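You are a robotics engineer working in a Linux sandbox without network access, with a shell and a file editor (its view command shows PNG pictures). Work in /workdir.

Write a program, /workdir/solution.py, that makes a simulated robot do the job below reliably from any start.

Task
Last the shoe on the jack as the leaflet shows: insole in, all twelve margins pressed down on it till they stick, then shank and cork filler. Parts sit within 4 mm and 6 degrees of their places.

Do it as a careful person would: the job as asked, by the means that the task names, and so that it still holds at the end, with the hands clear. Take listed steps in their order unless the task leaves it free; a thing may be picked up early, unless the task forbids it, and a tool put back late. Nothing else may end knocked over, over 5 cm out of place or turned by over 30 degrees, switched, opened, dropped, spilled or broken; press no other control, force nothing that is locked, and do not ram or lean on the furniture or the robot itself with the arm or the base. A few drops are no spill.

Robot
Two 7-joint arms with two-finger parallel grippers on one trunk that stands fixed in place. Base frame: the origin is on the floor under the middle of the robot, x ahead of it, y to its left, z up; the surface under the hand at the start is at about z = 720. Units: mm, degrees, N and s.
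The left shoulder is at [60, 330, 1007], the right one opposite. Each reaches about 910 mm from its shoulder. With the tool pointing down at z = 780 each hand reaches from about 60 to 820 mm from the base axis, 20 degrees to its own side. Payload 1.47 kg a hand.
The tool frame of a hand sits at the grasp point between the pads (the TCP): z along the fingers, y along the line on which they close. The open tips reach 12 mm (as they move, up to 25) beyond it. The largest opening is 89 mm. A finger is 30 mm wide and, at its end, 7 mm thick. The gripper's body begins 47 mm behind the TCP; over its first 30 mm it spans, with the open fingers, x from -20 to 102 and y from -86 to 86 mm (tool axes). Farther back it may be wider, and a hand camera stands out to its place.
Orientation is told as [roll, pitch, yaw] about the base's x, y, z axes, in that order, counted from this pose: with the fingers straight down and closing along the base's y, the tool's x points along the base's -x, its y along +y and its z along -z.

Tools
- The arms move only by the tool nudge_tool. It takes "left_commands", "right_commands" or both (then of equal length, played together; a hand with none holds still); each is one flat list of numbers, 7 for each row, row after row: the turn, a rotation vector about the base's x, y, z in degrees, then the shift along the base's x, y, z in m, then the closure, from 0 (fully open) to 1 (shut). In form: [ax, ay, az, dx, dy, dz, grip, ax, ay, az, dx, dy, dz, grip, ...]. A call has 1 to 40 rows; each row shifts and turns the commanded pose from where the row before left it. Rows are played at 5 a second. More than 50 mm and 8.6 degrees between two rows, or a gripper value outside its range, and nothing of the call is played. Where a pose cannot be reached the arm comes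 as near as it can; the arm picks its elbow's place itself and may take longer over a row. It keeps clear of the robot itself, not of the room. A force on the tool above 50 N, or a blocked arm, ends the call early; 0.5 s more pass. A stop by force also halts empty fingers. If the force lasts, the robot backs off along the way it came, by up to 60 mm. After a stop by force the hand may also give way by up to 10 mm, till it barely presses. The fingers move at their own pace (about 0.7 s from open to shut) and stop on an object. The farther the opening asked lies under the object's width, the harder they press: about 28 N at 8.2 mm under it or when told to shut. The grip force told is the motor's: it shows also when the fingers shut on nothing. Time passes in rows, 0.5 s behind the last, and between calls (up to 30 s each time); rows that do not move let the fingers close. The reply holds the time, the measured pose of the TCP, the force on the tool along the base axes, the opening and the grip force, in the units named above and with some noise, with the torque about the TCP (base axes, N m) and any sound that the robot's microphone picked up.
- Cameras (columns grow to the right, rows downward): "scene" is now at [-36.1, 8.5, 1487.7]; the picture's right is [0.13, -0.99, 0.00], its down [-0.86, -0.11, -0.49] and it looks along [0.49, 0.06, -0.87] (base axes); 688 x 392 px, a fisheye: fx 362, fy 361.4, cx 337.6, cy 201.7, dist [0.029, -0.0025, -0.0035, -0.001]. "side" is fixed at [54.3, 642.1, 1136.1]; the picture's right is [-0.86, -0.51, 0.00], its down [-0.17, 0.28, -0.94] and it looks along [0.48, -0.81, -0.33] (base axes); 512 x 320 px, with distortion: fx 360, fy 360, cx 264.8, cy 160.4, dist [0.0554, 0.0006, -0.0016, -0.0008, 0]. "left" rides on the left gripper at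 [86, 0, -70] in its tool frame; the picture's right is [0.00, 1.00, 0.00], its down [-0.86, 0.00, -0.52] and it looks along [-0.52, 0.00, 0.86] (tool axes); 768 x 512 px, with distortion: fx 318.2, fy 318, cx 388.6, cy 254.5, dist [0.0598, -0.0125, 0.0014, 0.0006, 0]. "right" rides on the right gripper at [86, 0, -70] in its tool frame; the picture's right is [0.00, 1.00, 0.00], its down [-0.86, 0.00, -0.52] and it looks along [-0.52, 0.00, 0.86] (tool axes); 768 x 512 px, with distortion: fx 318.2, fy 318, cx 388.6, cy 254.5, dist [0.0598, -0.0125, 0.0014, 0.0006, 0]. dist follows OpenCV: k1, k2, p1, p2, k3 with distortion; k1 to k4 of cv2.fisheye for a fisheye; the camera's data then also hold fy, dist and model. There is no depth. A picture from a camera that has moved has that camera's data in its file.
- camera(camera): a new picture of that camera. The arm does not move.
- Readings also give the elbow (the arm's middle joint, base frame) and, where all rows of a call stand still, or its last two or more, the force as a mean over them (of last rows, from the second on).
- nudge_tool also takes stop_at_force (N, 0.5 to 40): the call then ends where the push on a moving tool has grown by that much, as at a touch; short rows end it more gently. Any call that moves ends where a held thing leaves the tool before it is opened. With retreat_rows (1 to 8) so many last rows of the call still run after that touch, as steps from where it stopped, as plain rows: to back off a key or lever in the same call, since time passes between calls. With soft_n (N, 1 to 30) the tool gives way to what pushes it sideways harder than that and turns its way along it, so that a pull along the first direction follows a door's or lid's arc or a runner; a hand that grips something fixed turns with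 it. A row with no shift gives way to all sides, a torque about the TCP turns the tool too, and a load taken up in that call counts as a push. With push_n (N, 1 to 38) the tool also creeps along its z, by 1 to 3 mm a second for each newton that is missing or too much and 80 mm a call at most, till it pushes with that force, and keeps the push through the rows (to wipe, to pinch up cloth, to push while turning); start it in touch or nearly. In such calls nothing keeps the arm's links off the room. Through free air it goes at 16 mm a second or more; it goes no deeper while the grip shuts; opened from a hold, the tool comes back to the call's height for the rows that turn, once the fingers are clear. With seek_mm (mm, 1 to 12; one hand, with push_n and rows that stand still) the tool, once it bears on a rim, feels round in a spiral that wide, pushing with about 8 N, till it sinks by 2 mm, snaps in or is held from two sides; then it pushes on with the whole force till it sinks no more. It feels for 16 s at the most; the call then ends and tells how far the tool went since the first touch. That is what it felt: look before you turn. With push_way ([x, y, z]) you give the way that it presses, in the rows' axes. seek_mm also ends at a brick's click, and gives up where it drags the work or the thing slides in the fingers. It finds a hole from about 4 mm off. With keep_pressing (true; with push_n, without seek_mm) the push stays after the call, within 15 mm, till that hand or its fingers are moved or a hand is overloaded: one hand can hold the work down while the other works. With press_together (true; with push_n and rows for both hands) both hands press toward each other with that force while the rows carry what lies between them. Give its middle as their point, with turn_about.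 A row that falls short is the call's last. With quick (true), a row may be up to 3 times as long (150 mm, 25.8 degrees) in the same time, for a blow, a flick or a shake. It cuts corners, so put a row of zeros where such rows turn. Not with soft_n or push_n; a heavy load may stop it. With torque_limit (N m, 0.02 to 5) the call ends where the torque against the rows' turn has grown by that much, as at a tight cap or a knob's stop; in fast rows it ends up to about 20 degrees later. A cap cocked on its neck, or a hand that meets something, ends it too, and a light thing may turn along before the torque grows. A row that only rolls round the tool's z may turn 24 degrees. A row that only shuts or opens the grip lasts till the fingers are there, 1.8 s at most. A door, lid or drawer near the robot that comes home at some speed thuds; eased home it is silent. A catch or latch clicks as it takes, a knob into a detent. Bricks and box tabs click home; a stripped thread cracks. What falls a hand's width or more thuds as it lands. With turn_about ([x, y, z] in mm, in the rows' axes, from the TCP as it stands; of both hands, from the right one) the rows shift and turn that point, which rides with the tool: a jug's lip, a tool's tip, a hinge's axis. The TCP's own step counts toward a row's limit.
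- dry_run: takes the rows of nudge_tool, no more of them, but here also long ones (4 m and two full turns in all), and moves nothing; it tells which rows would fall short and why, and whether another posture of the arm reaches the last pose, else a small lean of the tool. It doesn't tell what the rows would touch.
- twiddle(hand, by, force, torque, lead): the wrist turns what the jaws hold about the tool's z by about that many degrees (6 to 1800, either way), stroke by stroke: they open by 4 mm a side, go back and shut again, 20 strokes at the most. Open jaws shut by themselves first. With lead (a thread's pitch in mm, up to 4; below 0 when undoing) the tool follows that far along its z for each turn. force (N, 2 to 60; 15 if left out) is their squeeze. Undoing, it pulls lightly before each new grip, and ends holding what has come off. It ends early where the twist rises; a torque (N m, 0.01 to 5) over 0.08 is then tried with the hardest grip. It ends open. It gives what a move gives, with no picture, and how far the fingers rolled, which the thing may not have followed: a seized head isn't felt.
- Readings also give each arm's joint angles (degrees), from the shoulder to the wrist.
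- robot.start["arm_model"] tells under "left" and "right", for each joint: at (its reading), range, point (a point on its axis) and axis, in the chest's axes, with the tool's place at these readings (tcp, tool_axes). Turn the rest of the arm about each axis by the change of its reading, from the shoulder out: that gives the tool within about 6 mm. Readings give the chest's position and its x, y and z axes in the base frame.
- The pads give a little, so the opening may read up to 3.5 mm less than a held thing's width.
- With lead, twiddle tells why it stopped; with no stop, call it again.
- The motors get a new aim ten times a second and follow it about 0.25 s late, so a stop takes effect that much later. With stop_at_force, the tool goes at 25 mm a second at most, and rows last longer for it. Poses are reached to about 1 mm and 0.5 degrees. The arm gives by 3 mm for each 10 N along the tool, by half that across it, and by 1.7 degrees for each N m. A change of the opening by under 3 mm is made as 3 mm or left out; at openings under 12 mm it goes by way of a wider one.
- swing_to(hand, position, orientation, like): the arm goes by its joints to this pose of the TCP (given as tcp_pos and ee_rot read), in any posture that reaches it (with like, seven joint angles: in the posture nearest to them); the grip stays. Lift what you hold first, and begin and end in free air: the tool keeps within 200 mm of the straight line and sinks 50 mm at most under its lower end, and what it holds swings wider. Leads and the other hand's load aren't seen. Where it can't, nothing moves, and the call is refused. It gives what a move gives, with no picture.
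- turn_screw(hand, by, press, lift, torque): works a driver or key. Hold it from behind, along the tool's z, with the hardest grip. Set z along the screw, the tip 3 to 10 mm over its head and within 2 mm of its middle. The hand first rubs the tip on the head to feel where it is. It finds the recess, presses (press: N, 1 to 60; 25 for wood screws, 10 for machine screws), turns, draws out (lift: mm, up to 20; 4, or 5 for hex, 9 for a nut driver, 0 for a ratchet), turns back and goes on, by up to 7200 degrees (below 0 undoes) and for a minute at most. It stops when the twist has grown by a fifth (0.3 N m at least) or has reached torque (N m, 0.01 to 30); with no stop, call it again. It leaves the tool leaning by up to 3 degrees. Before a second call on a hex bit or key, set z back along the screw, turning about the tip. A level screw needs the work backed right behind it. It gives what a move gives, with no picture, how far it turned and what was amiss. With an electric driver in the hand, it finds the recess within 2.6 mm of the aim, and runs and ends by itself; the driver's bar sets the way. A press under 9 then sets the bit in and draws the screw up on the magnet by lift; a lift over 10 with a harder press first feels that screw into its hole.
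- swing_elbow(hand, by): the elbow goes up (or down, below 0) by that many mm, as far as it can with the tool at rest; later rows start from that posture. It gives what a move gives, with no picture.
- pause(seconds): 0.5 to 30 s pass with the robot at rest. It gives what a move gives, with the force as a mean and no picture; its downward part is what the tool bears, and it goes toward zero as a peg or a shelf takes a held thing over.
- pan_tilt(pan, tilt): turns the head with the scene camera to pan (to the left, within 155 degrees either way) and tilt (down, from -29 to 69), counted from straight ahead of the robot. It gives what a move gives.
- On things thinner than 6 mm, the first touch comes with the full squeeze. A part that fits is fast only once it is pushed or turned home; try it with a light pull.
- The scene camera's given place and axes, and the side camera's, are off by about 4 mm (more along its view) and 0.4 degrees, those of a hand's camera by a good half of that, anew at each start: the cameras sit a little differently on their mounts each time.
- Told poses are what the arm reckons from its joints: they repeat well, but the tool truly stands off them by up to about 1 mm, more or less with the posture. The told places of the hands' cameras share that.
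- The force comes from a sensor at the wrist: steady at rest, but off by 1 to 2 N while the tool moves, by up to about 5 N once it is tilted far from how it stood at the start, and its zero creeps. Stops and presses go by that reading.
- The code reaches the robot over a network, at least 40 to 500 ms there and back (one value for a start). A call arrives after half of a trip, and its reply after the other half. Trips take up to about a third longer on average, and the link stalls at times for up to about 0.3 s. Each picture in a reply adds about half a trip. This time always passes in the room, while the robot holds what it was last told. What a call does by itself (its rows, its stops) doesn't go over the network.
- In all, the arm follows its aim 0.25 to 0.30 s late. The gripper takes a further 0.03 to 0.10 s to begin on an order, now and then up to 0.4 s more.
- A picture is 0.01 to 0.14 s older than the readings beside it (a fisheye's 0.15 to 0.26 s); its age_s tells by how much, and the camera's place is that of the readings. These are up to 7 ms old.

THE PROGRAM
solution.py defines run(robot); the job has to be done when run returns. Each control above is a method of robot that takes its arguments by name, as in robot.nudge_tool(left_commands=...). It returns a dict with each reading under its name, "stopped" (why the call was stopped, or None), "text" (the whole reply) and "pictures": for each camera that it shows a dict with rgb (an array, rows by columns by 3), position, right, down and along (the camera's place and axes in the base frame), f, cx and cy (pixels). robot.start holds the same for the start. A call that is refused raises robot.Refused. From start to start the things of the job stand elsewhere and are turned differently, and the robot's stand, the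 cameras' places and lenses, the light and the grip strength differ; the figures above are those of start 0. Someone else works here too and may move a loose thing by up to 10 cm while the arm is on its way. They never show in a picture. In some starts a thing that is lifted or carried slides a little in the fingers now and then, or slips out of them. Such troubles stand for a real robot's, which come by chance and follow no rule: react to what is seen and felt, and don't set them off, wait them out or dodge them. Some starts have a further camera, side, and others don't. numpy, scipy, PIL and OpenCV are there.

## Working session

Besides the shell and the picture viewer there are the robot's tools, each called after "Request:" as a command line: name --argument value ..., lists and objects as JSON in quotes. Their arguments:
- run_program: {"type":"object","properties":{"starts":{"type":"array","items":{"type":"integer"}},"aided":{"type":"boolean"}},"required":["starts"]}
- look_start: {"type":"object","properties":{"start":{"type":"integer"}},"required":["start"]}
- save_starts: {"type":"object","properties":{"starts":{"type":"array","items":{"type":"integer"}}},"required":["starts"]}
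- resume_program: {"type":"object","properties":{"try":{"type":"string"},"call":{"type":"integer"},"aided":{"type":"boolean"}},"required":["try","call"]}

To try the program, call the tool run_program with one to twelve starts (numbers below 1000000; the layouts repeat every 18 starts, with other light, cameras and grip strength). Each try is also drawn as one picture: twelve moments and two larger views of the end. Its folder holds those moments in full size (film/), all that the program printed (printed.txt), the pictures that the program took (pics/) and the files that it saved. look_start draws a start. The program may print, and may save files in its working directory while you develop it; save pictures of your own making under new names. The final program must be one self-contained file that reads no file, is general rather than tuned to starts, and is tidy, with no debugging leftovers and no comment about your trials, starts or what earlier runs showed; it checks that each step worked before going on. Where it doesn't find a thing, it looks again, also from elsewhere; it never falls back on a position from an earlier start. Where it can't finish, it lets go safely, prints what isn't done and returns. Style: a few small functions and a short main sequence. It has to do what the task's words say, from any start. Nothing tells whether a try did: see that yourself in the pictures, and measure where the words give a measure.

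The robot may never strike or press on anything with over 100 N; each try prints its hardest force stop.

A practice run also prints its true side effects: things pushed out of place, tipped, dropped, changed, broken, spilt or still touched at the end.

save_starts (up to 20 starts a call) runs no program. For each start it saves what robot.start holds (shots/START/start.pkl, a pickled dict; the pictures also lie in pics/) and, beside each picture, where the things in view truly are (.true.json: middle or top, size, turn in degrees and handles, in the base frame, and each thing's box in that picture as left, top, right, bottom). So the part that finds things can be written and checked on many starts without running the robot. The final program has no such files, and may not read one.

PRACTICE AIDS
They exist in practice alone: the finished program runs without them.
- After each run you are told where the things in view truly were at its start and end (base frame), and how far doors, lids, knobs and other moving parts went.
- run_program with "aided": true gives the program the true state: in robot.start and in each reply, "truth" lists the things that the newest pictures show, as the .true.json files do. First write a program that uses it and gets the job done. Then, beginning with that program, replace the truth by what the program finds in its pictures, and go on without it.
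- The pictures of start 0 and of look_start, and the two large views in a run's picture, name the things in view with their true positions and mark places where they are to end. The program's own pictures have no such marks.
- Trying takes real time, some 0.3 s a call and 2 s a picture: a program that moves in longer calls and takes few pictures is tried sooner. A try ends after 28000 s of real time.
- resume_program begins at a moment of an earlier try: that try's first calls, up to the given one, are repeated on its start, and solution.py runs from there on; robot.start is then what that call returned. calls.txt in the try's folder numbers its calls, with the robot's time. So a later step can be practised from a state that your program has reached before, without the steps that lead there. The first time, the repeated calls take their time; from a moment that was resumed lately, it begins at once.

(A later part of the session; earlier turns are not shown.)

```bash
cd /workdir && cat src/a_head.py src/b_vision.py
```

```text
"""Last a shoe on the jack: insole, twelve margins, shank, cork filler.

Units are mm, degrees and N. A pose is a 4 x 4 matrix in the base frame. A part's
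frame lies in its top face, x toward the toe. A hand's frame lies at the TCP and is
parallel to the base frame while the fingers point down and close along y.
"""
from collections import namedtuple
from contextlib import suppress
from functools import lru_cache
from heapq import heappop, heappush
from itertools import product

import cv2
import numpy as np
from scipy.optimize import least_squares
from scipy.spatial.transform import Rotation

TABLE_TOP, JACK_BASE, REST_BOARD, REST_BATTENS, LAST_TOP, HINGE = 720, 730, 740, 750, 834, 837
SAFE_HEIGHT, TRAVEL_HEIGHT, LOOK_HEIGHT = 890, 925, 1030
OPEN, GRIP_DEPTH, REST_TRAVEL = 88.7, 12, 44
PARKED_JOINTS = [44, -51, -30, 135, -23, 91, -157]

SOLE = np.array([
    (-141, -2.5), (-138, -13.5), (-132.7, -20.6), (-125.2, -25.6), (-113.7, -29.2), (-89.8, -31.2),
    (-44.7, -29.8), (-14.8, -32.1), (-2.3, -34.4), (20.2, -39.9), (42.2, -42.9), (54.2, -43.4),
    (73.2, -41.4), (86.7, -38.7), (105.3, -31.3), (127.8, -19.8), (136, -14.1), (141, -7.7),
    (141, 12.3), (136.2, 21), (124.7, 28.6), (109.3, 35.9), (97.8, 39.8), (85.8, 42.5),
    (72.8, 43.3), (57.8, 43), (43.3, 40.8), (20.2, 30.8), (5.2, 25.6), (-13.3, 21.7), (-28.3, 22.2),
    (-50.3, 24.5), (-73.8, 29), (-91.8, 30.1), (-113.3, 29.6), (-122.8, 27.4), (-132.3, 21.8),
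    (-138.2, 13.8), (-141, 4.5)])
CORK_SHAPE = np.array([
    (-48.8, -17.1), (-47, -20.5), (-44.5, -22), (-29.7, -23.7), (-18, -23.9), (-1.2, -22.4),
    (9.5, -20.2), (28.5, -12.2), (45.8, -2.8), (48.5, 0.1), (49, 5.9), (46, 9.9), (32, 17),
    (13.3, 23.3), (0.5, 24.1), (-14.2, 23.8), (-24, 22.8), (-45.5, 13.2), (-48.7, 9.4)])
SHANK_SHAPE = np.array([(-50, -4), (-46, -8), (46, -8), (50, -4),
                        (50, 4), (46, 8), (-46, 8), (-50, 4)], float)

# colours: the ends of the part's range, as log red/green, log green/blue and log brightness
#   counted from the table's; spread: how far they stray.
# dots: (x, y, z, radius) of rivets or holes.
# grips: (x, y, yaw, width) of places where its edges run about parallel.
# handle: a further grip, by which the other hand can take it over.
# rest: the middle of its rest, counted along the part, and that rest's half width.
# play: how far it may lie off its place, along and across, before it is slid there.
Part = namedtuple('Part', 'name outline colours spread dots thickness grips handle rest play',
                  defaults=[(), 0, (), None, None, None])
LAST = Part('last', SOLE, ((-0.2, 0.05, 0.2), (-0.28, 0.4, -0.1)), (0.07, 0.12, 0.5))
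INSOLE = Part('insole', SOLE, ((0.01, 0.15, 0), (0.03, 0.26, -0.4)), (0.03, 0.055, 0.45),
              dots=((-72, -2.7, 1.2, 2.4), (-2, -2.7, 1.2, 2.4)), thickness=3.4,
              grips=((-26, -4.1, -3.4, 56), (-110, -0.4, -1.5, 60.5)), handle=(-68, -1.5, -3, 60),
              rest=(0, 35), play=(1.8, 1.8))
SHANK = Part('shank', SHANK_SHAPE, ((0.1, -0.13, -0.3), (0.34, 0.16, -0.55)), (0.05, 0.07, 0.35),
             dots=((-35, 0, 0, 2.75), (35, 0, 0, 2.75)), thickness=4,
             grips=((0, 0, 0, 16),), rest=(80, 25), play=(2, 2))
CORK = Part('cork filler', CORK_SHAPE, ((0.24, 0.33, -0.1), (0.34, 0.52, -0.4)), (0.06, 0.1, 0.4),
            thickness=4, grips=((-7, 0, 2.6, 47),), handle=(28, 2.5, 2, 42),
            rest=(-67, 25), play=(1.8, 1.2))

# Where the parts are laid. Folding the toe margins pushes the insole back a little.
INSOLE_ON_LAST, SHANK_ON_INSOLE, CORK_ON_LAST = (0.7, 0, 3.4), (-37, -2.7, 4), (72.8, 0.3, 7.4)

# A level rectangle: the frame in the middle of its top, and its half length and half width.
Block = namedtuple('Block', 'frame size')

# The margins in the leaflet's order: the middle of the hinge and its heading, inward to its left.
MARGINS = (
    {'toe tip': (142.5, 3, 90), 'inner toe': (111.6, 36, 157.6), 'outer toe': (111.6, -30, 26)},
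    {'inner ball': (50.5, 44, 190.4), 'outer ball': (51.6, -45, 0.6),
     'inner waist': (-19.5, 27, 184), 'outer waist': (-19.5, -36, -7.5)},
    {'inner quarter': (-83.5, 31, 175.4), 'outer quarter': (-83.8, -33, -0.6),
     'inner heel corner': (-126.5, 28, 207.3), 'outer heel corner': (-126.5, -27, -28.1),
     'heel back': (-142.8, 0, -90)})

SQUARE = np.array([(x, y, 0) for x, y in product(np.linspace(-1, 1, 13), repeat=2) if 1 in (abs(x), abs(y))])

# The corners of the shut fingertips, in the hand's frame.
FINGERTIPS = np.array([(x, y, -25) for x in (-15, 15) for y in (-7, 7)])

# The straight edges of the open right-side finger against what lies behind it, in the hand's frame.
FINGER_EDGES = np.array([
    (13.96, -44.35, 22.29, 13.98, -44.35, -8.35), (9.29, -44.35, -10.84, -10.81, -44.35, -10.9),
    (-15, -47.2, -11.27, -15, -51.27, -11.24), (-15, -52.26, -8.75, -15, -52.27, 4.58),
    (-14, -53.91, 6.95, -14, -54.02, 26.57), (-17, -52.55, 29.46, -17, -55.13, 30.04)]).reshape(-1, 2, 3)


# ---------------------------------------------------------------- geometry

def pose(x=0., y=0., z=0., yaw=0., pitch=0., roll=0.):
    matrix = np.eye(4)
    matrix[:3, :3] = Rotation.from_euler('xyz', [roll, pitch, yaw], degrees=True).as_matrix()
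    matrix[:3, 3] = x, y, z
    return matrix


def apply(frame, points):
    return np.asarray(points, float) @ frame[:3, :3].T + frame[:3, 3]


def heading(frame):
    return np.degrees(np.arctan2(frame[1, 0], frame[0, 0]))


def tilt(frame):
    return np.degrees(np.arccos(min(frame[2, 2], 1)))


def wrap(angle, period=360):
    return (angle + period / 2) % period - period / 2


def raised(frame, by):
    return pose(z=by) @ frame


def at_height(frame, z):
    return raised(frame, z - frame[2, 3])


def levelled(frame):
    return pose(*frame[:3, 3], heading(frame))


def relative(frame, base):
    return np.linalg.inv(base) @ frame


def distance(frame, other):
    """The level distance between two frames."""
    return np.linalg.norm((frame - other)[:2, 3])


def angles(frame):
    """Yaw, pitch and roll."""
    return Rotation.from_matrix(frame[:3, :3]).as_euler('xyz', degrees=True)[::-1]


def gap(points, block):
    """How far the points stay outside the block, seen from above; below 0 if one is inside."""
    return (abs(apply(np.linalg.inv(block.frame), points)[..., :2]) - block.size).max(-1).min()


def upturned(part):
    """The part as it looks when it lies face down, with its frame in the face that is up."""
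    return part._replace(outline=part.outline[::-1] * [1, -1], dots=(),
                         grips=[(x, -y, -yaw, width) for x, y, yaw, width in part.grips])


def rim(outline, count=120):
    """Evenly spaced points on an anticlockwise outline, and their outward normals."""
    ring = np.vstack([outline, outline[:1]])
    run = np.r_[0, np.cumsum(np.linalg.norm(np.diff(ring, axis=0), axis=1))]
    at = np.linspace(0, run[-1], count, endpoint=False)
    points = np.column_stack([np.interp(at, run, ring[:, 0]), np.interp(at, run, ring[:, 1]), 0 * at])
    normals = np.cross(np.roll(points, -1, 0) - np.roll(points, 1, 0), [0, 0, 1])
    return points, normals / np.linalg.norm(normals, axis=1, keepdims=True)


# ---------------------------------------------------------------- vision

class View:
    """A picture with its camera; mount corrects the camera's told place."""

    def __init__(self, picture, mount=np.eye(4), table_colour=None):
        self.picture, self.table_colour, self.likenesses = picture, table_colour, {}
        self.frame = np.eye(4)
        self.frame[:3] = np.column_stack([picture[k] for k in ('right', 'down', 'along', 'position')])
        self.frame = self.frame @ mount
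        self.rgb = cv2.GaussianBlur(np.asarray(picture['rgb'], np.float32), (0, 0), 0.8)
        log = np.log(self.rgb + 10)
        self.colours = np.dstack([log[..., 0] - log[..., 1], log[..., 1] - log[..., 2], log[..., 1]])

    def project(self, points):
        p, k = self.picture, self.picture['dist']
        local = (points - self.frame[:3, 3]) @ self.frame[:3, :3]
        x, y = (local[..., i] / np.maximum(local[..., 2], 1e-3) for i in (0, 1))
        r2 = x * x + y * y + 1e-12
        if p['model'] == 'fisheye':
            angle = np.arctan(np.sqrt(r2))
            scale = angle * np.polyval([*k[3::-1], 1], angle ** 2) / np.sqrt(r2)
            x, y = x * scale, y * scale
        else:
            r2 = np.minimum(r2, 3)
            scale = 1 + r2 * (k[0] + r2 * (k[1] + r2 * k[4]))
            x, y = (x * scale + 2 * k[2] * x * y + k[3] * (r2 + 2 * x * x),
                    y * scale + 2 * k[3] * x * y + k[2] * (r2 + 2 * y * y))
        return np.stack([p['cx'] + p['f'] * x, p['cy'] + p['fy'] * y], -1)

    def learn_table_colour(self, shoe):
        """Take the commonest light colour where the table lies on the near side of the leaflet."""
        grid = apply(at_height(shoe, TABLE_TOP), np.mgrid[-260:120:12, -300:301:12, :1].T[0])
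        colours = sample(self.colours, self.project(grid)).reshape(-1, 3)
        near = (abs(colours[:, None] - colours) < [0.02, 0.035, 0.4]).all(2)
        self.table_colour = np.median(colours[near[(near.sum(1) * np.exp(2 * colours[:, 2])).argmax()]], 0)

    def likeness(self, part):
        """How well each pixel has the part's colour, from 0 to 1."""
        if part.name not in self.likenesses:
            first, last = (self.table_colour + part.colours) / part.spread
            away, axis = self.colours / part.spread - first, last - first
            away -= np.clip(away @ axis / (axis @ axis), 0, 1)[..., None] * axis
            self.likenesses[part.name] = np.exp(-0.5 * (away ** 2).sum(2)).astype(np.float32)
        return self.likenesses[part.name]


def sample(image, pixels):
    pixels = np.clip(pixels, -9, 2000).astype(np.float32)
    return cv2.remap(image, pixels[..., 0], pixels[..., 1], cv2.INTER_LINEAR)


def search(view, part, centre, height, radius, roll=0, cell=2.):
    """Where within radius of centre the part's outline, narrowed by the roll, best holds its colour."""
    half = int((abs(part.outline).max() + 12) / cell)
    steps = np.arange(-half - int(radius / cell), half + int(radius / cell) + 1) * cell
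    x, y = np.meshgrid(centre[0] + steps, centre[1] + steps)
    top_view = sample(view.likeness(part), view.project(np.dstack([x, y, np.full_like(x, height)])))
    best = (-1, None)
    for yaw in range(-88, 92 if part is SHANK else 272, 4):
        corners = part.outline @ pose(yaw=yaw, roll=roll)[:2, :2].T / cell + half
        inside = np.zeros((2 * half + 1,) * 2, np.uint8)
        cv2.fillPoly(inside, [np.int32(corners * 16)], 1, shift=4)
        around = cv2.dilate(inside, np.ones((3, 3), np.uint8), iterations=int(9 / cell)) - inside
        template = np.float32(inside / inside.sum() - around / around.sum())
        _, score, _, (i, j) = cv2.minMaxLoc(cv2.matchTemplate(top_view, template, cv2.TM_CCORR))
        if score > best[0]:
            best = (score, pose(x[j + half, i + half], y[j + half, i + half], height, yaw))
    return best


def find_edges(view, likeness, pixels, normals, reach):
    """Where the likeness ends along the normals, within reach of the pixels, and how surely."""
    contrast = view.rgb @ np.float32([[1, 0, 0.1], [-1, 1, 0.1], [0, -1, 0.1]])
    lines = pixels[:, None] + np.arange(-reach - 3, reach + 3.01, 0.25)[:, None] * normals[:, None]
    along = normals[:, None, ::-1] * [1, -1]
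    colour, like = (sum(sample(image, lines + k * along) for k in (-1.5, 0, 1.5)) / 3
                    for image in (contrast, likeness))
    step = np.linalg.norm(colour[:, 16:-8] - colour[:, 8:-16], axis=2)
    leaves = np.clip(like[:, :-24] - like[:, 24:], 0, 1)
    rows, best = np.arange(len(pixels)), (np.sqrt(step) * np.minimum(leaves, 0.3)).argmax(1)
    visible = ((pixels > 3) & (pixels < np.array(likeness.shape[::-1]) - 4)).all(1)
    weight = visible * np.minimum(leaves[rows, best] / 0.2, 1) * np.minimum(step[rows, best] / 4, 1)
    return lines[rows, best + 12], normals, weight, visible


def fit_edges(likenesses, edges, spread, reaches):
    """Fit a model to the edges in one or more views; its parameters and the share that fits.

    edges(x, view) gives the pixels of the model's points and a normal pointing out of it at each.
    The parameters x are expected within spread of zero; reaches are search widths in pixels.
    """
    x = np.zeros(len(spread))
    for reach in reaches:
        finds = [find_edges(view, like, *edges(x, view), reach) for view, like in likenesses.items()]
        found, normals, weight, visible = map(np.concatenate, zip(*finds))

        def misses(x):
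            return ((np.vstack([edges(x, view)[0] for view in likenesses]) - found) * normals).sum(1)

        scale = max(reach / 5, 0.5)
        x = least_squares(lambda x: np.r_[weight * robust(misses(x), scale), x / spread], x,
                          x_scale=spread, max_nfev=15).x
    return x, np.mean((abs(misses(x)) < 1.5) & (weight > 0.4)) / max(visible.mean(), 0.7)


def robust(misses, scale):
    """Residuals whose squares give the Cauchy loss."""
    return np.sign(misses) * np.sqrt(np.log1p((misses / scale) ** 2))


def pixel_normals(view, points, tangents):
    pixels = view.project(points)
    along = view.project(points + 0.3 * tangents) - pixels
    along /= np.linalg.norm(along, axis=1, keepdims=True) + 1e-9
    return pixels, along[:, ::-1] * [-1, 1]


def silhouette(part, camera):
    """Points and tangents of the part's edges for a camera at that place, all in the part's frame."""
    points, normals = rim(part.outline) if part.outline is not None else np.zeros((2, 0, 3))
    points[((camera - points) * normals).sum(1) > 0, 2] -= part.thickness / 2
    tangents = np.cross([0, 0, 1], normals)
    for *centre, radius in part.dots:
        axis = (camera - centre) / np.linalg.norm(camera - centre) if centre[2] else [0, 0, 1]
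        ring = np.cross(axis, rim(np.array([(1, 0), (0, 1), (-1, 0), (0, -1)]), 12)[0])
        ring /= np.linalg.norm(ring, axis=1, keepdims=True)
        points = np.vstack([points, centre + radius * ring])
        tangents = np.vstack([tangents, np.cross(ring, axis)])
    return points, tangents


def fit_part(views, part, guess, spread, reaches=(16, 8, 4, 2)):
    """The part's pose near guess; spread is for its own x, y, z, yaw, pitch and roll."""
    shapes = {view: silhouette(part, relative(view.frame, guess)[:3, 3]) for view in views}

    def edges(x, view):
        frame, (points, tangents) = guess @ pose(*x), shapes[view]
        return pixel_normals(view, apply(frame, points), tangents @ frame[:3, :3].T)

    x, share = fit_edges({view: view.likeness(part) for view in views}, edges, np.array(spread), reaches)
    return guess @ pose(*x), share


def fit_mount(picture, hand):
    """How a hand's camera really sits, from the outlines of its open fingers."""
    view = View(picture)
    told = view.frame
    lines = [np.linspace(a, b, int(np.linalg.norm(b - a) / 2) + 2) for a, b in FINGER_EDGES]
    points = np.vstack(lines)
    tangents = np.vstack([np.gradient(line, axis=0) for line in lines])
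    points = apply(hand, np.vstack([points, points * [1, -1, 1]]))
    tangents = np.vstack([tangents, tangents * [-1, 1, -1]]) @ hand[:3, :3].T

    def edges(x, view):
        view.frame = told @ pose(*x)
        return pixel_normals(view, points, tangents)

    dark = np.clip(1 - view.rgb.mean(2) / 160, 0, 1)
    x, share = fit_edges({view: dark}, edges, np.array([2, 2, 2, .25, .25, .25]), (24, 12, 6, 3, 2))
    return pose(*x), share
```

```bash
cd /workdir && cat src/c_motion.py; cat dev/build.sh dev/hook.py dev/late.py dev/bdrop.sh
```

```text
# ---------------------------------------------------------------- motion

class Unfinished(Exception):
    """A step that could not be done."""


def finger_length(opening):
    """How far the fingertips reach beyond the TCP."""
    return np.interp(opening, [0, 17, 35, 53, 71, OPEN], [25, 25.3, 24.4, 22.3, 18.4, 12])


def touching(spot, yaw, side=(1, 0), lean=0):
    """The frame of a hand that leans to that side and has its shut fingertips on the spot."""
    axis = np.array([-side[1], side[0], 0]) / np.hypot(*side[:2])
    tool = pose(yaw=yaw)
    tool[:3, :3] = Rotation.from_rotvec(axis * lean, degrees=True).as_matrix() @ tool[:3, :3]
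    corners = apply(tool, FINGERTIPS)
    return pose(*spot - np.average(corners, 0, np.exp(-corners[:, 2]))) @ tool


class Hand:
    """One arm with its gripper and camera, and the last's pose as this hand measures it."""

    def __init__(self, robot, side):
        self.robot, self.side, self.reading = robot, side, robot.start
        self.sign = 1 if side == 'left' else -1
        self.shoulder = np.array([60, 330 * self.sign])
        self.opening, self.taken_from = OPEN, None
        self.mount, self.table_colour, self.shoe = np.eye(4), None, None

    def read(self, name):
        return self.reading[f'{self.side}_{name}']

    def frame(self):
        return pose(*self.read('tcp_pos'), *self.read('ee_rot')[::-1])

    def easy_yaw(self, yaw):
        """The yaw, kept away from the end of the wrist's range."""
        return self.sign * max(self.sign * wrap(yaw), -20)

    def coordinates(self, frame):
        """Position, yaw, pitch and roll, with the yaw within the range that the wrist can turn."""
        yaw, pitch, roll = angles(frame)
        middle = 105 * self.sign
        return np.r_[frame[:3, 3], middle + wrap(yaw - middle), pitch, roll]

    def rows(self, targets, step, turn):
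        rows, here = [], self.frame()
        for target in targets:
            start, end = self.coordinates(here), self.coordinates(target)
            count = max(np.linalg.norm((end - start)[:3]) / step, abs(end - start)[3:].sum() / turn, 1)
            for point in np.linspace(start, end, int(np.ceil(count)) + 1)[1:]:
                there = pose(*point)
                rotation = Rotation.from_matrix(there[:3, :3] @ here[:3, :3].T).as_rotvec(degrees=True)
                rows.append([*rotation, *(there - here)[:3, 3] / 1000])
                here = there
        return rows

    def commands(self, rows):
        closure = 1 - self.opening / OPEN
        return {f'{self.side}_commands': [float(value) for row in rows for value in (*row, closure)]}

    def reaches(self, *targets):
        return 'every row is in reach' in self.robot.dry_run(**self.commands(self.rows(targets, 2000, 100)))

    def move(self, *targets, step=45, rest=0, **options):
        """Go through the targets by step mm a row, then stand for rest rows; False if cut short."""
        rows = self.rows(targets, step, 8) + [[0] * 6] * rest
        for first in range(0, len(rows), 40):
            self.reading = self.robot.nudge_tool(**self.commands(rows[first:first + 40]), **options)
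            if self.reading['stopped'] or any('out of reach' in key for key in self.reading):
                return False
        return True

    def travel(self, target, step=45):
        """Go up, across above the shoe, and down to the target; False if cut short."""
        up, over = (at_height(frame, max(frame[2, 3], TRAVEL_HEIGHT)) for frame in (self.frame(), target))
        if self.move(up, over, target, step=step):
            return True
        out_of_reach = not self.reading['stopped'] and self.frame()[2, 3] > SAFE_HEIGHT
        return out_of_reach and self.move(over, target, step=step)

    def rise(self, step=25):
        self.move(at_height(self.frame(), TRAVEL_HEIGHT), step=step)

    def feel(self, target, step=4, force=4):
        """Go slowly to the target; False if something is touched on the way."""
        return self.move(target, step=step, stop_at_force=force)

    def press(self, force, *targets, step=3):
        """Press down with that force, on the spot or while going through the targets."""
        self.move(*targets, step=step, rest=2 if targets else 10, push_n=force, push_way=[0, 0, -1])

    def grip(self, opening):
        self.opening = min(max(opening, 0), OPEN)
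        self.move(rest=2)

    def holds(self):
        return 2.5 < self.read('gripper_width') - self.opening < 13

    def let_go(self):
        self.grip(self.opening + 15)
        self.taken_from = None
        self.rise(step=15)

    def put_back(self):
        """Set a held part down where it was taken from."""
        if self.taken_from is not None and self.holds() and self.travel(raised(self.taken_from, 40), 25):
            self.feel(self.taken_from, step=3, force=3)
            self.let_go()

    def park(self):
        """Go to the hand's own side of the bench, the elbow outward; False if it does not get there."""
        home = [330, 350 * self.sign, 1060]
        if np.allclose(self.read('joint angles'), PARKED_JOINTS, atol=5):
            return True
        if not (self.travel(pose(*home)) or self.travel(pose(*home))):
            return False
        with suppress(self.robot.Refused):
            self.reading = self.robot.swing_to(hand=self.side, position=home, orientation=[0, 0, 0],
                                               like=PARKED_JOINTS)
        return True

    def view(self):
        return View(self.robot.camera(camera=self.side)['pictures'][self.side], self.mount, self.table_colour)

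    def look_from(self, spot, height, yaw=0):
        """A view with the TCP at that height and the camera as near above the spot as it gets."""
        wanted = pose(*spot[:2], height, self.easy_yaw(yaw)) @ pose(x=86)
        back = self.shoulder - wanted[:2, 3]
        frames = [pose(*back * by / np.linalg.norm(back)) @ wanted for by in range(0, 200, 25)]
        self.opening = OPEN
        self.travel(next(filter(self.reaches, frames), wanted))
        return self.view()

    def calibrate(self, shoe):
        """Learn the camera's mount and the table's colour from a picture beside the shoe."""
        for along in (-60, 0, -120):
            view = self.look_from(apply(shoe, [along, 110 * self.sign, 0]), LOOK_HEIGHT)
            mount, share = fit_mount(view.picture, self.frame())
            if share > 0.6:
                view.learn_table_colour(shoe)
                self.mount, self.table_colour = mount, view.table_colour
                return
        raise Unfinished(f'the {self.side} camera does not show its fingers')
#!/bin/bash
cd /workdir; cat src/a_head.py src/b_vision.py src/c_motion.py src/d_task.py $1 > solution.py; python3 -c "import ast;ast.parse(open('solution.py').read())"


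# ================= dev hook
import pickle as _pk
np.set_printoptions(precision=1,suppress=True,linewidth=200)
_NAME={'insole':'riveted insole board','shank':'wooden shank','cork filler':'cork filler'}
_S=dict(all={},n=0,truth={},t=0,fits=[])
def _par(M): return np.r_[M[:3,3],Rotation.from_matrix(M[:3,:3]).as_euler('xyz',degrees=True)[::-1]]
class _R:
    def __init__(s,r): s._r=r; s.start=r.start; s.Refused=r.Refused
    def __getattr__(s,k):
        f=getattr(s._r,k)
        def g(**kw):
            _S['n']+=1;r=f(**kw)
            if k=='camera': _S['pic']=_S['n'];_S['k']=_S.get('k',-1)+1
            if r.get('truth'): _S['truth']={t['name']:t for t in r['truth']};_S.setdefault('all',{}).update(_S['truth'])
            if k=='nudge_tool':
                h='left' if 'left_commands' in kw else 'right';_S['t']=r['t']
                short=[str(v)[:70] for q,v in r.items() if 'out of reach' in q]
                if short: print(' ',_S['n'],'SHORT',short)
                if (r['stopped'] and not(kw.get('stop_at_force')==2 and 'changed by' in r['stopped'] and r[h+'_gripper_width']<2)) or short or ('push_n' in kw and (kw['push_n']!=10 or abs(r[h+'_wrist_force'][2]-10)>2.5 or abs(r[h+'_ee_rot'][1])>2)) or 'sound' in r['text'].lower() or 'heard' in r['text'].lower():
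                    ex=[l[:90] for l in r['text'].split('\n') if not l.startswith(('t:','left','right','chest','head','stop'))]
                    print(' ',_S['n'],'t',r['t'],h,r[h+'_tcp_pos'],r[h+'_ee_rot'],'F',r[h+'_wrist_force'],'w',r[h+'_gripper_width'],(r['stopped'] or '').replace('the force on the tool changed by as much as','touch'+' '*99)[11:110].strip(),ex or '')
            return r
        return g
def _wrap(name,show):
    f=globals()[name]
    def g(*a,**k):
        r=f(*a,**k);show(r,*a,**k);return r
    globals()[name]=g
def _err(part,P):
    t=_S['truth'].get(_NAME.get(part.name))
    return f"true {t['centre']} yaw {t['yaw']} tilt {t['tilt']}" if t else ''
def _fit(r,views,part,guess,*a):
    P,s=r
    if len(views)==1 and len(a)!=2 or part.outline is None: print(_S['n'],'fit',part.name,_par(P),'share %.2f'%s,_err(part,P))
    _S['fits'].append(dict(pic=_S['pic'],k=_S['k'],part=part.name,up=not any(part.outline is o for o in(SOLE,CORK_SHAPE,SHANK_SHAPE,None)),rivets=part.outline is None,frame=views[-1].frame,frames=[v.frame for v in views],table=views[0].table_colour,guess=guess,P=P,share=s,truth=_S['truth'],args=a))
_wrap('fit_part',_fit)
_wrap('refit',lambda r,v,p,g:print(_S['n'],'refit',p.name,None if r is None else _par(relative(r,g))))
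_wrap('fit_mount',lambda r,*a:print(_S['n'],'mount',_par(r[0]),round(r[1],2)))
def _rec(r,views,part,c):
    F=[f for f in _S['fits'] if f['pic']==_S['pic']]
    best=[max([f['share'] for f in F if f['up']==u],default=0) for u in(False,True)]
    print(_S['n'],'recognise',part.name,None if r is None else('DOWN' if r[0] is not part else 'up'),'' if r is None else _par(r[1]),'shares %.2f %.2f'%tuple(best),len(F),_err(part,None))
_wrap('recognise',_rec)
_wrap('plan',lambda r,b,p,f,pl,stuck:print(_S['n'],'plan NONE',_par(relative(f,b.shoe))) if r is None else print(_S['n'],'plan',r[0].side,r[1][0][0],r[1][1],'shift',None if r[2] is None else r[2][:2]@b.shoe[:2,:2],'at',_par(relative(f,b.shoe))[[0,1,3]],'clear %.1f'%clearance(b,grasp(f,*r[1]),r[1][0][3]+7),'stuck' if stuck else ''))
_wrap('take',lambda r,h,p,*a:print(_S['n'],'took',p.name,'w',h.read('gripper_width'),None if r is None else _par(r)))
_wrap('hand_over',lambda r,g,h,p,*a:print(_S['n'],'handed',p.name,'w',h.read('gripper_width'),None if r is None else _par(r)))
_wrap('put',lambda r,h,p,held,place,*a:print(_S['n'],'put',p.name,r,'place',_par(h.shoe@place)))
_wrap('settle',lambda r,h,p,*a:print(_S['n'],'settle',p.name,r))
_wrap('rub',lambda r,h,t,f,m=None,*a,**k:print(_S['n'],'rub',_par(t),f,None if m is None else _par(m@t)-_par(t)))
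_wrap('find_rivets',lambda r,h:print(_S['n'],'rivets',_par(r)))
def _keep(r,b):
    _S.setdefault('states',{})[_S['n']]=dict(shoe=b.shoe,shoe_top=b.shoe_top,rest_slid=b.rest_slid,rest=b.rest and tuple(b.rest),hands=[{k:getattr(h,k) for k in('opening','mount','table_colour','shoe')} for h in b.hands]);print(_S['n'],'STATE')
    _pk.dump(_S['states'],open('states.pkl','wb'))
for _n in('find_shoe','lay_insole','last_margins','lay_shank'): _wrap(_n,_keep)
_wrap('standing_margins',lambda r,*a:print(_S['n'],'standing',r,{k[10:-7]:v['now'] for k,v in _S['truth'].items() if 'now' in v and k[10:-7] in a[1]}))
def _end(robot):
    T={t['name']:t for t in robot.camera(camera='scene').get('truth',[])};T={**_S['all'],**T}
    A,B=[],[]
    for g in MARGINS:
        for n,m in g.items():
            t=T.get(f'jack shoe {n} margin')
            if t: A.append(complex(m[0],29 if n=='inner waist' else m[1]));B.append(complex(*t['pivot'][:2]))
    if not A: return
    A=np.array(A);B=np.array(B);r=((B-B.mean())*np.conj(A-A.mean())).sum();y=45*round(np.degrees(np.angle(r))/45);r=np.exp(1j*np.radians(y));c=B.mean()-r*A.mean()
    o=[]
    for n,p in(('riveted insole board',0),('wooden shank',-37-2.4j),('cork filler',72.8-.3j)):
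        t=T[n];e=(complex(*t['centre'][:2])-c)/r-p;o.append('%s(%.1f,%.1f z%d y%d t%d)'%(n[:1],e.real,e.imag,t['centre'][2],t['yaw']-y,t['tilt']))
    print('END t%d'%_S['t'],*o,'up',[k[10:-7] for k,t in T.items() if t.get('now',0)>2 and 'margin' in k])
_run=run
def run(robot):
    import sys,io,contextlib
    with open('log.txt','w') as f,contextlib.redirect_stdout(f):
        try: _run(_R(robot));_end(robot)
        finally: _pk.dump(_S['fits'],open('fits.pkl','wb'))
    print([l for l in open('log.txt') if 'Not done' in l])

# ---- simulated late slides: the last in-hand fit of a part's first carry is falsified
_put1=put;_refit1=refit;_late={'insole':1,'shank':1,'cork filler':1};_cnt=[None]
def put(hand,part,held,place):
    _cnt[0]=0 if _late[part.name] else None;_late[part.name]=0
    _S['seed']=int(abs(sum(hand.robot.start['left_joint angles']))*10)
    try: return _put1(hand,part,held,place)
    finally: _cnt[0]=None
def refit(view,part,guess):
    r=_refit1(view,part,guess)
    if _cnt[0] is not None and r is not None:
        _cnt[0]+=1
        if _cnt[0]==2:
            rng=np.random.default_rng(_S['seed']+len(part.name)+SEED);dx=rng.choice([-1,1])*rng.uniform(3.5,10)
            print(_S['n'],'DROP late slide',part.name,round(dx,1));r=r@pose(-dx)
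    return r
#!/bin/bash
cd /workdir; (cat dev/hook.py; echo SEED=${1:-0}; cat dev/drop.py) > /tmp/h.py; bash dev/build.sh /tmp/h.py
```

```bash
cd /workdir && cat src/d_task.py
```

```text
# ---------------------------------------------------------------- finding things

class Bench:
    """The robot's hands and what is known of the shoe and the rests."""

    def __init__(self, robot):
        self.robot = robot
        self.left, self.right = self.hands = Hand(robot, 'left'), Hand(robot, 'right')
        self.shoe, self.shoe_top = None, HINGE + 23
        self.rest, self.rest_slid = None, np.zeros(3)

    def use(self, hand):
        """Make way for this hand."""
        for other in self.hands:
            if other is not hand and not other.park():
                raise Unfinished(f'the {other.side} hand does not get out of the way')
        return hand

    def hands_for(self, frame):
        """Both hands, first the one on the side of the shoe where the frame lies."""
        return self.hands if relative(frame, self.shoe)[1, 3] > 20 else self.hands[::-1]

    def outward(self, frame):
        """The level direction away from the jack on the frame's side."""
        return self.shoe[:3, 1] * np.sign(relative(frame, self.shoe)[1, 3])

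    def note_rest(self, part, found):
        """Learn where a rest stands from the part that lies on it as it was laid out."""
        middle, half_width = part.rest
        self.rest = Block(at_height(levelled(found) @ pose(x=middle), REST_BOARD), (130, half_width))

    def blocks(self):
        """What stands in the way on the table: the jack's base, and the rest that is in use."""
        return [Block(at_height(self.shoe, JACK_BASE), (130, 46)), *filter(None, [self.rest])]

    def overview(self, part, centre, height, radius):
        """Where the head's camera sees the part, roughly."""
        self.use(None)
        view = View(self.robot.camera(camera='scene')['pictures']['scene'])
        view.learn_table_colour(pose(500, 0))
        return search(view, part, centre, height, radius)


def measure_last(hand, rough):
    """The last's pose as this hand sees it, or None."""
    hand.calibrate(rough)
    view = hand.look_from(apply(rough, [-110, 0, 0]), LOOK_HEIGHT, heading(rough))
    score, guess = search(view, LAST, rough[:2, 3], LAST_TOP, 60)
    if score < 0.3:
        return None
    view = hand.look_from(apply(guess, [-132, 0, 0]), 960, heading(guess))
    found, share = fit_part([view], LAST, guess, (4, 4, .01, 3, .01, .01))
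    return found if share > 0.45 else None


def find_shoe(bench):
    for pan in (None, 0, -25, 25):
        if pan is not None:
            bench.robot.pan_tilt(pan=pan, tilt=55)
        score, rough = bench.overview(LAST, (500, 0), LAST_TOP, 400)
        if score < 0.25:
            continue
        for hand in bench.right, bench.left:
            bench.shoe = hand.shoe = measure_last(bench.use(hand), rough)
        if all(hand.shoe is not None for hand in bench.hands):
            return
    raise Unfinished('the last was not found')


def recognise(views, part, centre):
    """The face of the part that is up (itself or its upturned twin) and its pose, or None."""
    best, best_share = None, 0.5
    for roll, level in product((0, 55), (REST_BATTENS, TABLE_TOP, HINGE)):
        for face in [part] if part is SHANK else [part, upturned(part)]:
            score, guess = search(views[0], face, centre, level + part.thickness + roll / 5, 200, roll)
            for way in {roll, -roll} if score > 0.15 else ():
                found, share = fit_part(views, face, guess @ pose(roll=way), (6, 6, 8, 4, 6, 10), (12, 6, 3, 2))
                if share > best_share and tilt(found) < 85:
                    best, best_share = (face, found), share
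        if best_share > 0.9:
            break
    return best


def look_for(bench, part, place):
    """Recognise the part in two pictures of that place."""
    hand = bench.use(bench.hands_for(place)[0])
    spots = [place[:2, 3] + bench.shoe[:2, 1] * outward * hand.sign - [100, 0] for outward in (35, 130)]
    return recognise([hand.look_from(spot, LOOK_HEIGHT) for spot in spots], part, place[:2, 3])


def locate(bench, part, near):
    """Look for the part where it was last, where the head sees it, then round the jack."""
    def places():
        if near is not None:
            yield near
        yield bench.overview(part, bench.shoe[:2, 3], REST_BATTENS + part.thickness, 330)[1]
        for along, across in product((0, -170, 120), (-130, 130)):
            yield bench.shoe @ pose(along, across)

    for place in places():
        seen = look_for(bench, part, place)
        if seen is not None and distance(seen[1], place) > 80:
            seen = look_for(bench, part, seen[1])
        if seen is not None:
            return seen
    raise Unfinished(f'the {part.name} was not found')


def refit(view, part, guess):
    """The part's pose if it lies about as guessed or has slid a little from there, else None."""
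    best, best_share = fit_part([view], part, guess, (3, 3, 2, 3, 2, 2))
    for slip in pose(-10), pose(10), pose(z=-7), pose(pitch=-10), pose(pitch=10), pose(-20), pose(20):
        if best_share < 0.85:
            found, share = fit_part([view], part, guess @ slip, (5, 3, 4, 3, 5, 2), (24, 12, 6, 3, 2))
            if share > best_share + 0.05:
                best, best_share = found, share
    return best if best_share > 0.35 else None


# ---------------------------------------------------------------- making room for the gripper

def on_rest(part, found):
    heights = apply(found, rim(part.outline)[0])[:, 2] - part.thickness
    return np.ptp(heights) < 9 and abs(heights.mean() - REST_BATTENS) < 5


def grasp(found, grip, turn):
    """The hand's frame for a grip from the heel (turn 0) or from the toe (180), the fingers upright."""
    x, y, yaw, width = grip
    spot = found @ pose(x, y, 0, yaw + turn)
    yaw, pitch, _ = angles(spot)
    lower_edge = spot[2, 3] - abs(spot[2, 1]) * width / 2
    return pose(*spot[:2, 3], lower_edge, yaw, pitch * (abs(pitch) > 5)) @ pose(z=finger_length(width) - GRIP_DEPTH)


def clearance(bench, frame, opening):
    """The gap between the shoe's outline and those parts of the gripper that go below its top."""
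    knuckle = np.interp(opening, [8, 30, 64, OPEN], [56, 65, 78.5, 86])
    boxes = [(0, 15, opening / 2 + 8, -25), (0, 9, knuckle, 40), (0, 37, 52, 47),
             (-52, 53, 22, 65), (30, 30, 35, 80)]
    points = apply(frame, np.vstack([SQUARE * [long, wide, 0] + [x, 0, z] for x, long, wide, z in boxes]))
    low = apply(np.linalg.inv(bench.shoe), points[points[:, 2] < bench.shoe_top])
    return min((-cv2.pointPolygonTest(np.float32(SOLE), (x, y), True) for x, y, _ in low), default=99)


def has_room(bench, found, grip, turn, spare):
    """Whether the gripper keeps off the shoe, and its fingers off what stands higher than the part."""
    frame, opening = grasp(found, grip, turn), grip[3] + 7
    fingers = apply(frame, SQUARE * [15, opening / 2 + 8, 0] + [0, 0, GRIP_DEPTH - finger_length(opening)])
    higher = [block for block in bench.blocks() if block.frame[2, 3] > fingers[:, 2].mean() - 3]
    return (all(gap(fingers, block) > spare for block in higher)
            and clearance(bench, frame, opening) > spare + (7 if bench.shoe_top > HINGE + 10 else 4))


def can_slide(bench, part, found, shift):
    """Whether the part may be slid that far: on its rest, with its rest, or over the free table."""
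    def keeps_off(points, block, by):
        return gap(points + shift, block) > min(gap(points, block) - 1, by)

    if on_rest(part, found):
        if part.name == INSOLE.name:
            return gap(found[:3, 3] + shift, Block(bench.rest.frame, (45, 20))) < 0
        board = apply(bench.rest.frame, SQUARE * [*bench.rest.size, 0])
        return np.linalg.norm(bench.rest_slid + shift) < REST_TRAVEL and keeps_off(board, bench.blocks()[0], 5)
    edge = apply(found, rim(part.outline)[0])
    beside = [Block(bench.shoe @ pose(*at), (200, 400)) for at in ((-390, 0), (0, 635), (0, -635), (380, 0))]
    return (all(keeps_off(edge, block, -3) for block in bench.blocks() + beside[3:])
            and all(keeps_off(found[:3, 3], block, 0) for block in beside[:3]))


def slides(bench, part, found):
    """The shifts that sliding the part can give, the shortest first, each with its first stretch."""
    downhill = found[:2, 2] @ bench.shoe[:2, :2] * (tilt(found) > 15)
    queue, seen = [(0, (0, 0), None)], {(0, 0)}
    while queue:
        _, cell, stretch = heappop(queue)
        shift = 5 * bench.shoe[:3, :2] @ cell
        if can_slide(bench, part, found, shift):
            stretch = shift if np.linalg.norm(shift) < 60 else stretch
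            yield shift, stretch
            for near in set(product(*((at - 1, at, at + 1) for at in cell))) - seen:
                seen.add(near)
                heappush(queue, (np.hypot(*near) - downhill @ near, near, stretch))


def plan(bench, part, found, place, stuck):
    """A hand, a grip that reaches both part and place, and the slide that has to come first, if any."""
    @lru_cache
    def reaches(hand, grip, turn):
        take, give = (grasp(at, grip, turn) @ pose(yaw=-4 * hand.sign) for at in (found, hand.shoe @ place))
        return hand.reaches(at_height(take, TRAVEL_HEIGHT), take, at_height(give, TRAVEL_HEIGHT), give)

    options = [(grip, turn) for turn in (0, 180) for grip in part.grips]
    on_shoe, must_slide = found[2, 3] > LAST_TOP - 10, stuck or tilt(found) > 28
    for hand in map(bench.use, bench.hands_for(found)):
        for option in options:
            if (on_shoe or not must_slide and has_room(bench, found, *option, 0)) and reaches(hand, *option):
                return hand, option, None
        for shift, stretch in slides(bench, part, found):
            for option in options if np.linalg.norm(shift) > 12 * must_slide else ():
                if has_room(bench, pose(*shift) @ found, *option, 5) and reaches(hand, *option):
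                    return hand, option, stretch
    return None


def rub(hand, touch, force, motion=None, step=3):
    """Press with the shut fingertips at the touch, and take what lies there along by the motion."""
    hand.opening = 0
    if hand.travel(at_height(touch, TRAVEL_HEIGHT)) and hand.feel(raised(touch, 15)):
        if not hand.feel(raised(touch, -8), step=1.5, force=1.5):
            hand.press(force)
            if motion is not None:
                hand.press(force, motion @ hand.frame(), step=step)
    hand.rise()


def slide(bench, hand, spot, shift, force):
    """Slide the thing whose top and heading the spot gives, leaning the hand away from the shoe."""
    for lean, yaw in product(range(0, 51, 10), (wrap(heading(spot), 180), heading(bench.shoe))):
        touch = touching(spot[:3, 3], hand.easy_yaw(yaw), bench.outward(spot), lean)
        way = [pose(*by * shift) @ touch for by in (0, 0.5, 1)]
        if min(clearance(bench, at, 0) for at in way) > 9 and hand.reaches(at_height(touch, TRAVEL_HEIGHT), *way):
            return rub(hand, touch, force, pose(*shift))
    raise Unfinished('a part lies too near the jack')


def slide_rest(bench, hand, shift):
    slide(bench, hand, bench.rest.frame, shift, 8)
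    bench.rest = Block(pose(*0.8 * shift) @ bench.rest.frame, bench.rest.size)
    bench.rest_slid = bench.rest_slid + shift


def make_room(bench, hand, part, found, shift):
    """Slide the part by the shift; a filler that lies on its rest goes along with the rest."""
    if part.name == INSOLE.name:
        slide(bench, hand, found @ pose(x=-37), shift, 3)
    elif on_rest(part, found):
        slide_rest(bench, hand, shift)
    else:
        slide(bench, hand, found, shift, 3)


def widen_gap(bench, part):
    """Slide the rest away from the jack as far as it may go, to free a part that lies between them."""
    by = REST_TRAVEL - np.linalg.norm(bench.rest_slid)
    if bench.rest is None or by < 8:
        raise Unfinished(f'the gripper finds no way to the {part.name}')
    slide_rest(bench, bench.use(bench.hands_for(bench.rest.frame)[0]), by * bench.outward(bench.rest.frame))


# ---------------------------------------------------------------- picking and placing

def take(hand, part, found, grip, turn):
    """Grip the part and lift it; its pose in the hand, or None with the hand empty."""
    hand.opening, over = grip[3] + 7, raised(grasp(found, grip, turn), 32)
    if not (hand.travel(at_height(over, TRAVEL_HEIGHT)) and hand.feel(over, 5)):
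        return None
    seen = refit(hand.view(), part, found)
    if seen is None or distance(seen, found) > 6:
        return None
    target = grasp(seen, grip, turn)
    hand.feel(raised(target, 20), step=4)
    hand.feel(target, step=2, force=3)
    if hand.frame()[2, 3] > target[2, 3] + GRIP_DEPTH - 2:
        return None
    hand.grip(grip[3] - 10)
    hand.taken_from = hand.frame()
    hand.move(raised(hand.frame(), 20), step=5)
    lifted = hand.frame() @ relative(seen, hand.taken_from)
    held = refit(hand.view(), part, lifted) if hand.holds() else None
    if held is None:
        hand.feel(raised(hand.taken_from, 1), step=2)
        hand.let_go()
        return None
    return relative(held, hand.frame())


def hand_over(giver, taker, part, held, turn):
    """Pass a part that is held face down to the other hand; its pose in that hand, or None."""
    meeting, askew = pose(400, 0, 1050), np.degrees(np.arctan2(-held[1, 2], held[2, 2]))
    if not giver.travel(meeting @ pose(pitch=22, roll=-90 * giver.sign - askew / 2), step=25):
        return None
    x, y, yaw, width = part.handle
    grip, taker.opening = pose(x, y, finger_length(width) - GRIP_DEPTH, yaw + turn), width + 20
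    face = giver.frame() @ held @ pose(z=-part.thickness, roll=180)
    away = face @ grip @ pose(z=130)
    arrived = taker.travel(away) and taker.feel(face @ grip @ pose(z=32), 5)
    face = refit(taker.view(), part, face) if arrived else None
    if face is not None and taker.feel(face @ grip, step=2):
        taker.grip(width - 10)
    if not taker.holds():
        taker.grip(width + 20)
        taker.move(away, step=15)
        return None
    held = relative(face, taker.frame())
    giver.grip(giver.opening + 30)
    giver.move(giver.frame() @ pose(z=130), step=15)
    return held if giver.park() and taker.move(meeting, step=25) else None


def pick(bench, part, place, near):
    """Find the part and take it; the hand, and the part's pose in that hand."""
    misses = 0
    for _ in range(20):
        face, found = locate(bench, part, near)
        if on_rest(part, found) and (near is None or bench.rest is None or gap(found[:3, 3], bench.rest) > 0):
            bench.note_rest(part, found)
        way, near = plan(bench, face, found, place, stuck=misses > 1), found
        if way is None:
            widen_gap(bench, part)
            continue
        hand, (grip, turn), shift = way
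        if shift is not None:
            make_room(bench, hand, face, found, shift)
            misses = 0
            continue
        held = take(hand, face, found, grip, turn)
        misses += held is None
        if held is not None and face is not part:
            giver, hand = hand, bench.left if hand is bench.right else bench.right
            held = hand_over(giver, hand, part, held, turn)
            if held is None:
                bench.use(giver).put_back()
        if held is not None:
            return hand, held
    raise Unfinished(f'the {part.name} could not be picked up')


def put(hand, part, held, place):
    """Bring the held part down over its place and let it go; False if it is lost on the way."""
    target = raised(hand.shoe @ place, 12 if part is INSOLE else 0)
    over = raised(target @ np.linalg.inv(held), 36)
    if not hand.move(at_height(hand.frame(), over[2, 3]), over, step=25) and hand.holds():
        raise Unfinished(f'the way to the shoe is blocked for the {part.name}')
    for height, step in ((16, 4), (0, 1)):
        if not hand.holds():
            break
        seen = refit(hand.view(), part, hand.frame() @ held)
        if seen is not None:
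            held = relative(seen, hand.frame())
        if not hand.feel(raised(target @ np.linalg.inv(held), height), step, force=2):
            break
    kept = hand.holds()
    hand.let_go()
    return kept


def inspect(hand, part, target):
    """The part's pose counted from the target, or None if it does not lie about there."""
    heel = part.outline[:, 0].min()
    view = hand.look_from(apply(target, [heel, 0, 0]), 900 - 0.42 * heel, heading(target))
    seen = refit(view, part, target)
    if seen is None or distance(seen, target) > 6:
        seen = refit(view, part, search(view, part, target[:2, 3], target[2, 3], 20)[1])
    if seen is None or distance(seen, target) > 20 or tilt(seen) > 8:
        return None
    error = relative(seen, target)
    return error if abs(error[2, 3]) < 7 and abs(heading(error)) < 20 else None


def close_enough(error, play, turn):
    return np.linalg.norm(error[:2, 3] / play) < 1 and abs(heading(error)) < turn and error[2, 3] < 2


def settle(hand, part, place):
    """Check the part in the shoe and slide it to its place; False if it has to be taken again."""
    target, yaw = hand.shoe @ place, heading(hand.frame())
    if part is not INSOLE:
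        rub(hand, touching(target[:3, 3], yaw), 4)
    error, slack = inspect(hand, part, target), 0.4
    for _ in range(4):
        if error is None or close_enough(error, part.play, 2.5):
            break
        way = -error[:2, 3] / (np.linalg.norm(error[:2, 3]) + 1e-6)
        start = target @ pose(*error[:2, 3], 0, heading(error))
        rub(hand, touching(start[:3, 3], yaw), 2.5, target @ pose(*way * slack) @ np.linalg.inv(start), 1)
        error = inspect(hand, part, target)
        if error is not None:
            slack = np.clip(slack - error[:2, 3] @ way, 0, 2.5)
    return error is not None and close_enough(error, 3, 4.5)


def lay(bench, part, place):
    """Lay the part in its place, which is told in the last's frame."""
    near = None
    for _ in range(5):
        hand, held = pick(bench, part, place, near)
        if put(hand, part, held, place) and settle(hand, part, place):
            return
        near = hand.frame()
    raise Unfinished(f'the {part.name} is not in its place')


# ---------------------------------------------------------------- the job

def hinge_frame(shoe, margin):
    return shoe @ pose(*margin[:2], HINGE - LAST_TOP, margin[2])


def fold(hand, margin):
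    """Sweep a margin inward with the shut fingertips and press it down; False if out of reach."""
    hinge = hinge_frame(hand.shoe, margin)
    across = wrap(margin[2], 180)
    yaw = hand.easy_yaw(heading(hand.shoe) + (across if abs(across) < 45 else 0))
    side = hand.shoulder - hinge[:2, 3]
    for lean in (0, 8, 14, 20, 26):
        tool = touching(np.zeros(3), yaw, side, lean)
        front = (apply(tool, FINGERTIPS) @ hinge[:3, 1]).max()
        path = [pose(*apply(hinge, [0, inward, up])) @ tool
                for inward, up in ((-17 - front, 35), (-17 - front, 12), (-front, 12), (9, 6), (9, 35))]
        if hand.reaches(pose(*-12 * side / np.linalg.norm(side)) @ path[0], *path):
            break
    else:
        return False
    hand.opening = 0
    if hand.move(at_height(hand.frame(), max(path[0][2, 3], hand.frame()[2, 3])), path[0]):
        if hand.move(*path[1:4], step=5, stop_at_force=8):
            hand.feel(raised(path[3], -8), step=1.5, force=2)
            hand.press(10)
        hand.move(at_height(hand.frame(), path[4][2, 3]), step=15)
    return True


def standing_margins(hand, margins):
    """The margins beside which the insole still shows."""
    middle = np.mean([x for x, _, _ in margins.values()])
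    view = hand.look_from(apply(hand.shoe, [max(middle - 70, -132), 0, 0]), 930, heading(hand.shoe))
    likeness = view.likeness(INSOLE)
    patch = np.array([[(along, inward, 3) for along in range(-6, 7, 2)] for inward in range(8, 13)])
    return [name for name, margin in margins.items()
            if sample(likeness, view.project(apply(hinge_frame(hand.shoe, margin), patch))).mean() > 0.15]


def last_margins(bench):
    for margins in MARGINS:
        standing = list(margins)
        for _ in range(3):
            for name in standing:
                if not any(fold(bench.use(hand), margins[name]) for hand in (bench.right, bench.left)):
                    raise Unfinished(f'the {name} margin is out of reach')
            standing = standing_margins(bench.use(bench.right), margins)
            if not standing:
                break
        else:
            raise Unfinished(f'margins that do not stick: {", ".join(standing)}')
    bench.shoe_top = HINGE + 4


def find_rivets(hand):
    """The seated insole's pose in the last's frame, measured by its rivets."""
    insole = hand.shoe @ pose(z=INSOLE.thickness)
    for along in (-90, -110, -75):
        view = hand.look_from(apply(insole, [along, 0, 0]), 890, heading(insole))
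        found, share = fit_part([view], INSOLE._replace(outline=None), insole,
                                (2, 2, .01, .7, .01, .01), (12, 6, 3, 2))
        if share > 0.5:
            return relative(found, hand.shoe)
    raise Unfinished('the rivets were not found')


def lay_insole(bench):
    lay(bench, INSOLE, pose(*INSOLE_ON_LAST))
    bench.rest, bench.rest_slid = None, np.zeros(3)


def lay_shank(bench):
    lay(bench, SHANK, find_rivets(bench.use(bench.right)) @ pose(*SHANK_ON_INSOLE))


def lay_cork(bench):
    lay(bench, CORK, pose(*CORK_ON_LAST))


def run(robot):
    bench = Bench(robot)
    steps = {'insole': lay_insole, 'margins': last_margins, 'shank': lay_shank, 'cork filler': lay_cork}
    try:
        find_shoe(bench)
        for name, step in list(steps.items()):
            step(bench)
            del steps[name]
    except (Unfinished, robot.Refused) as reason:
        print(f'Not done: {", ".join(steps)} ({reason})')
    for hand in bench.hands:
        hand.put_back()
        hand.park()
```

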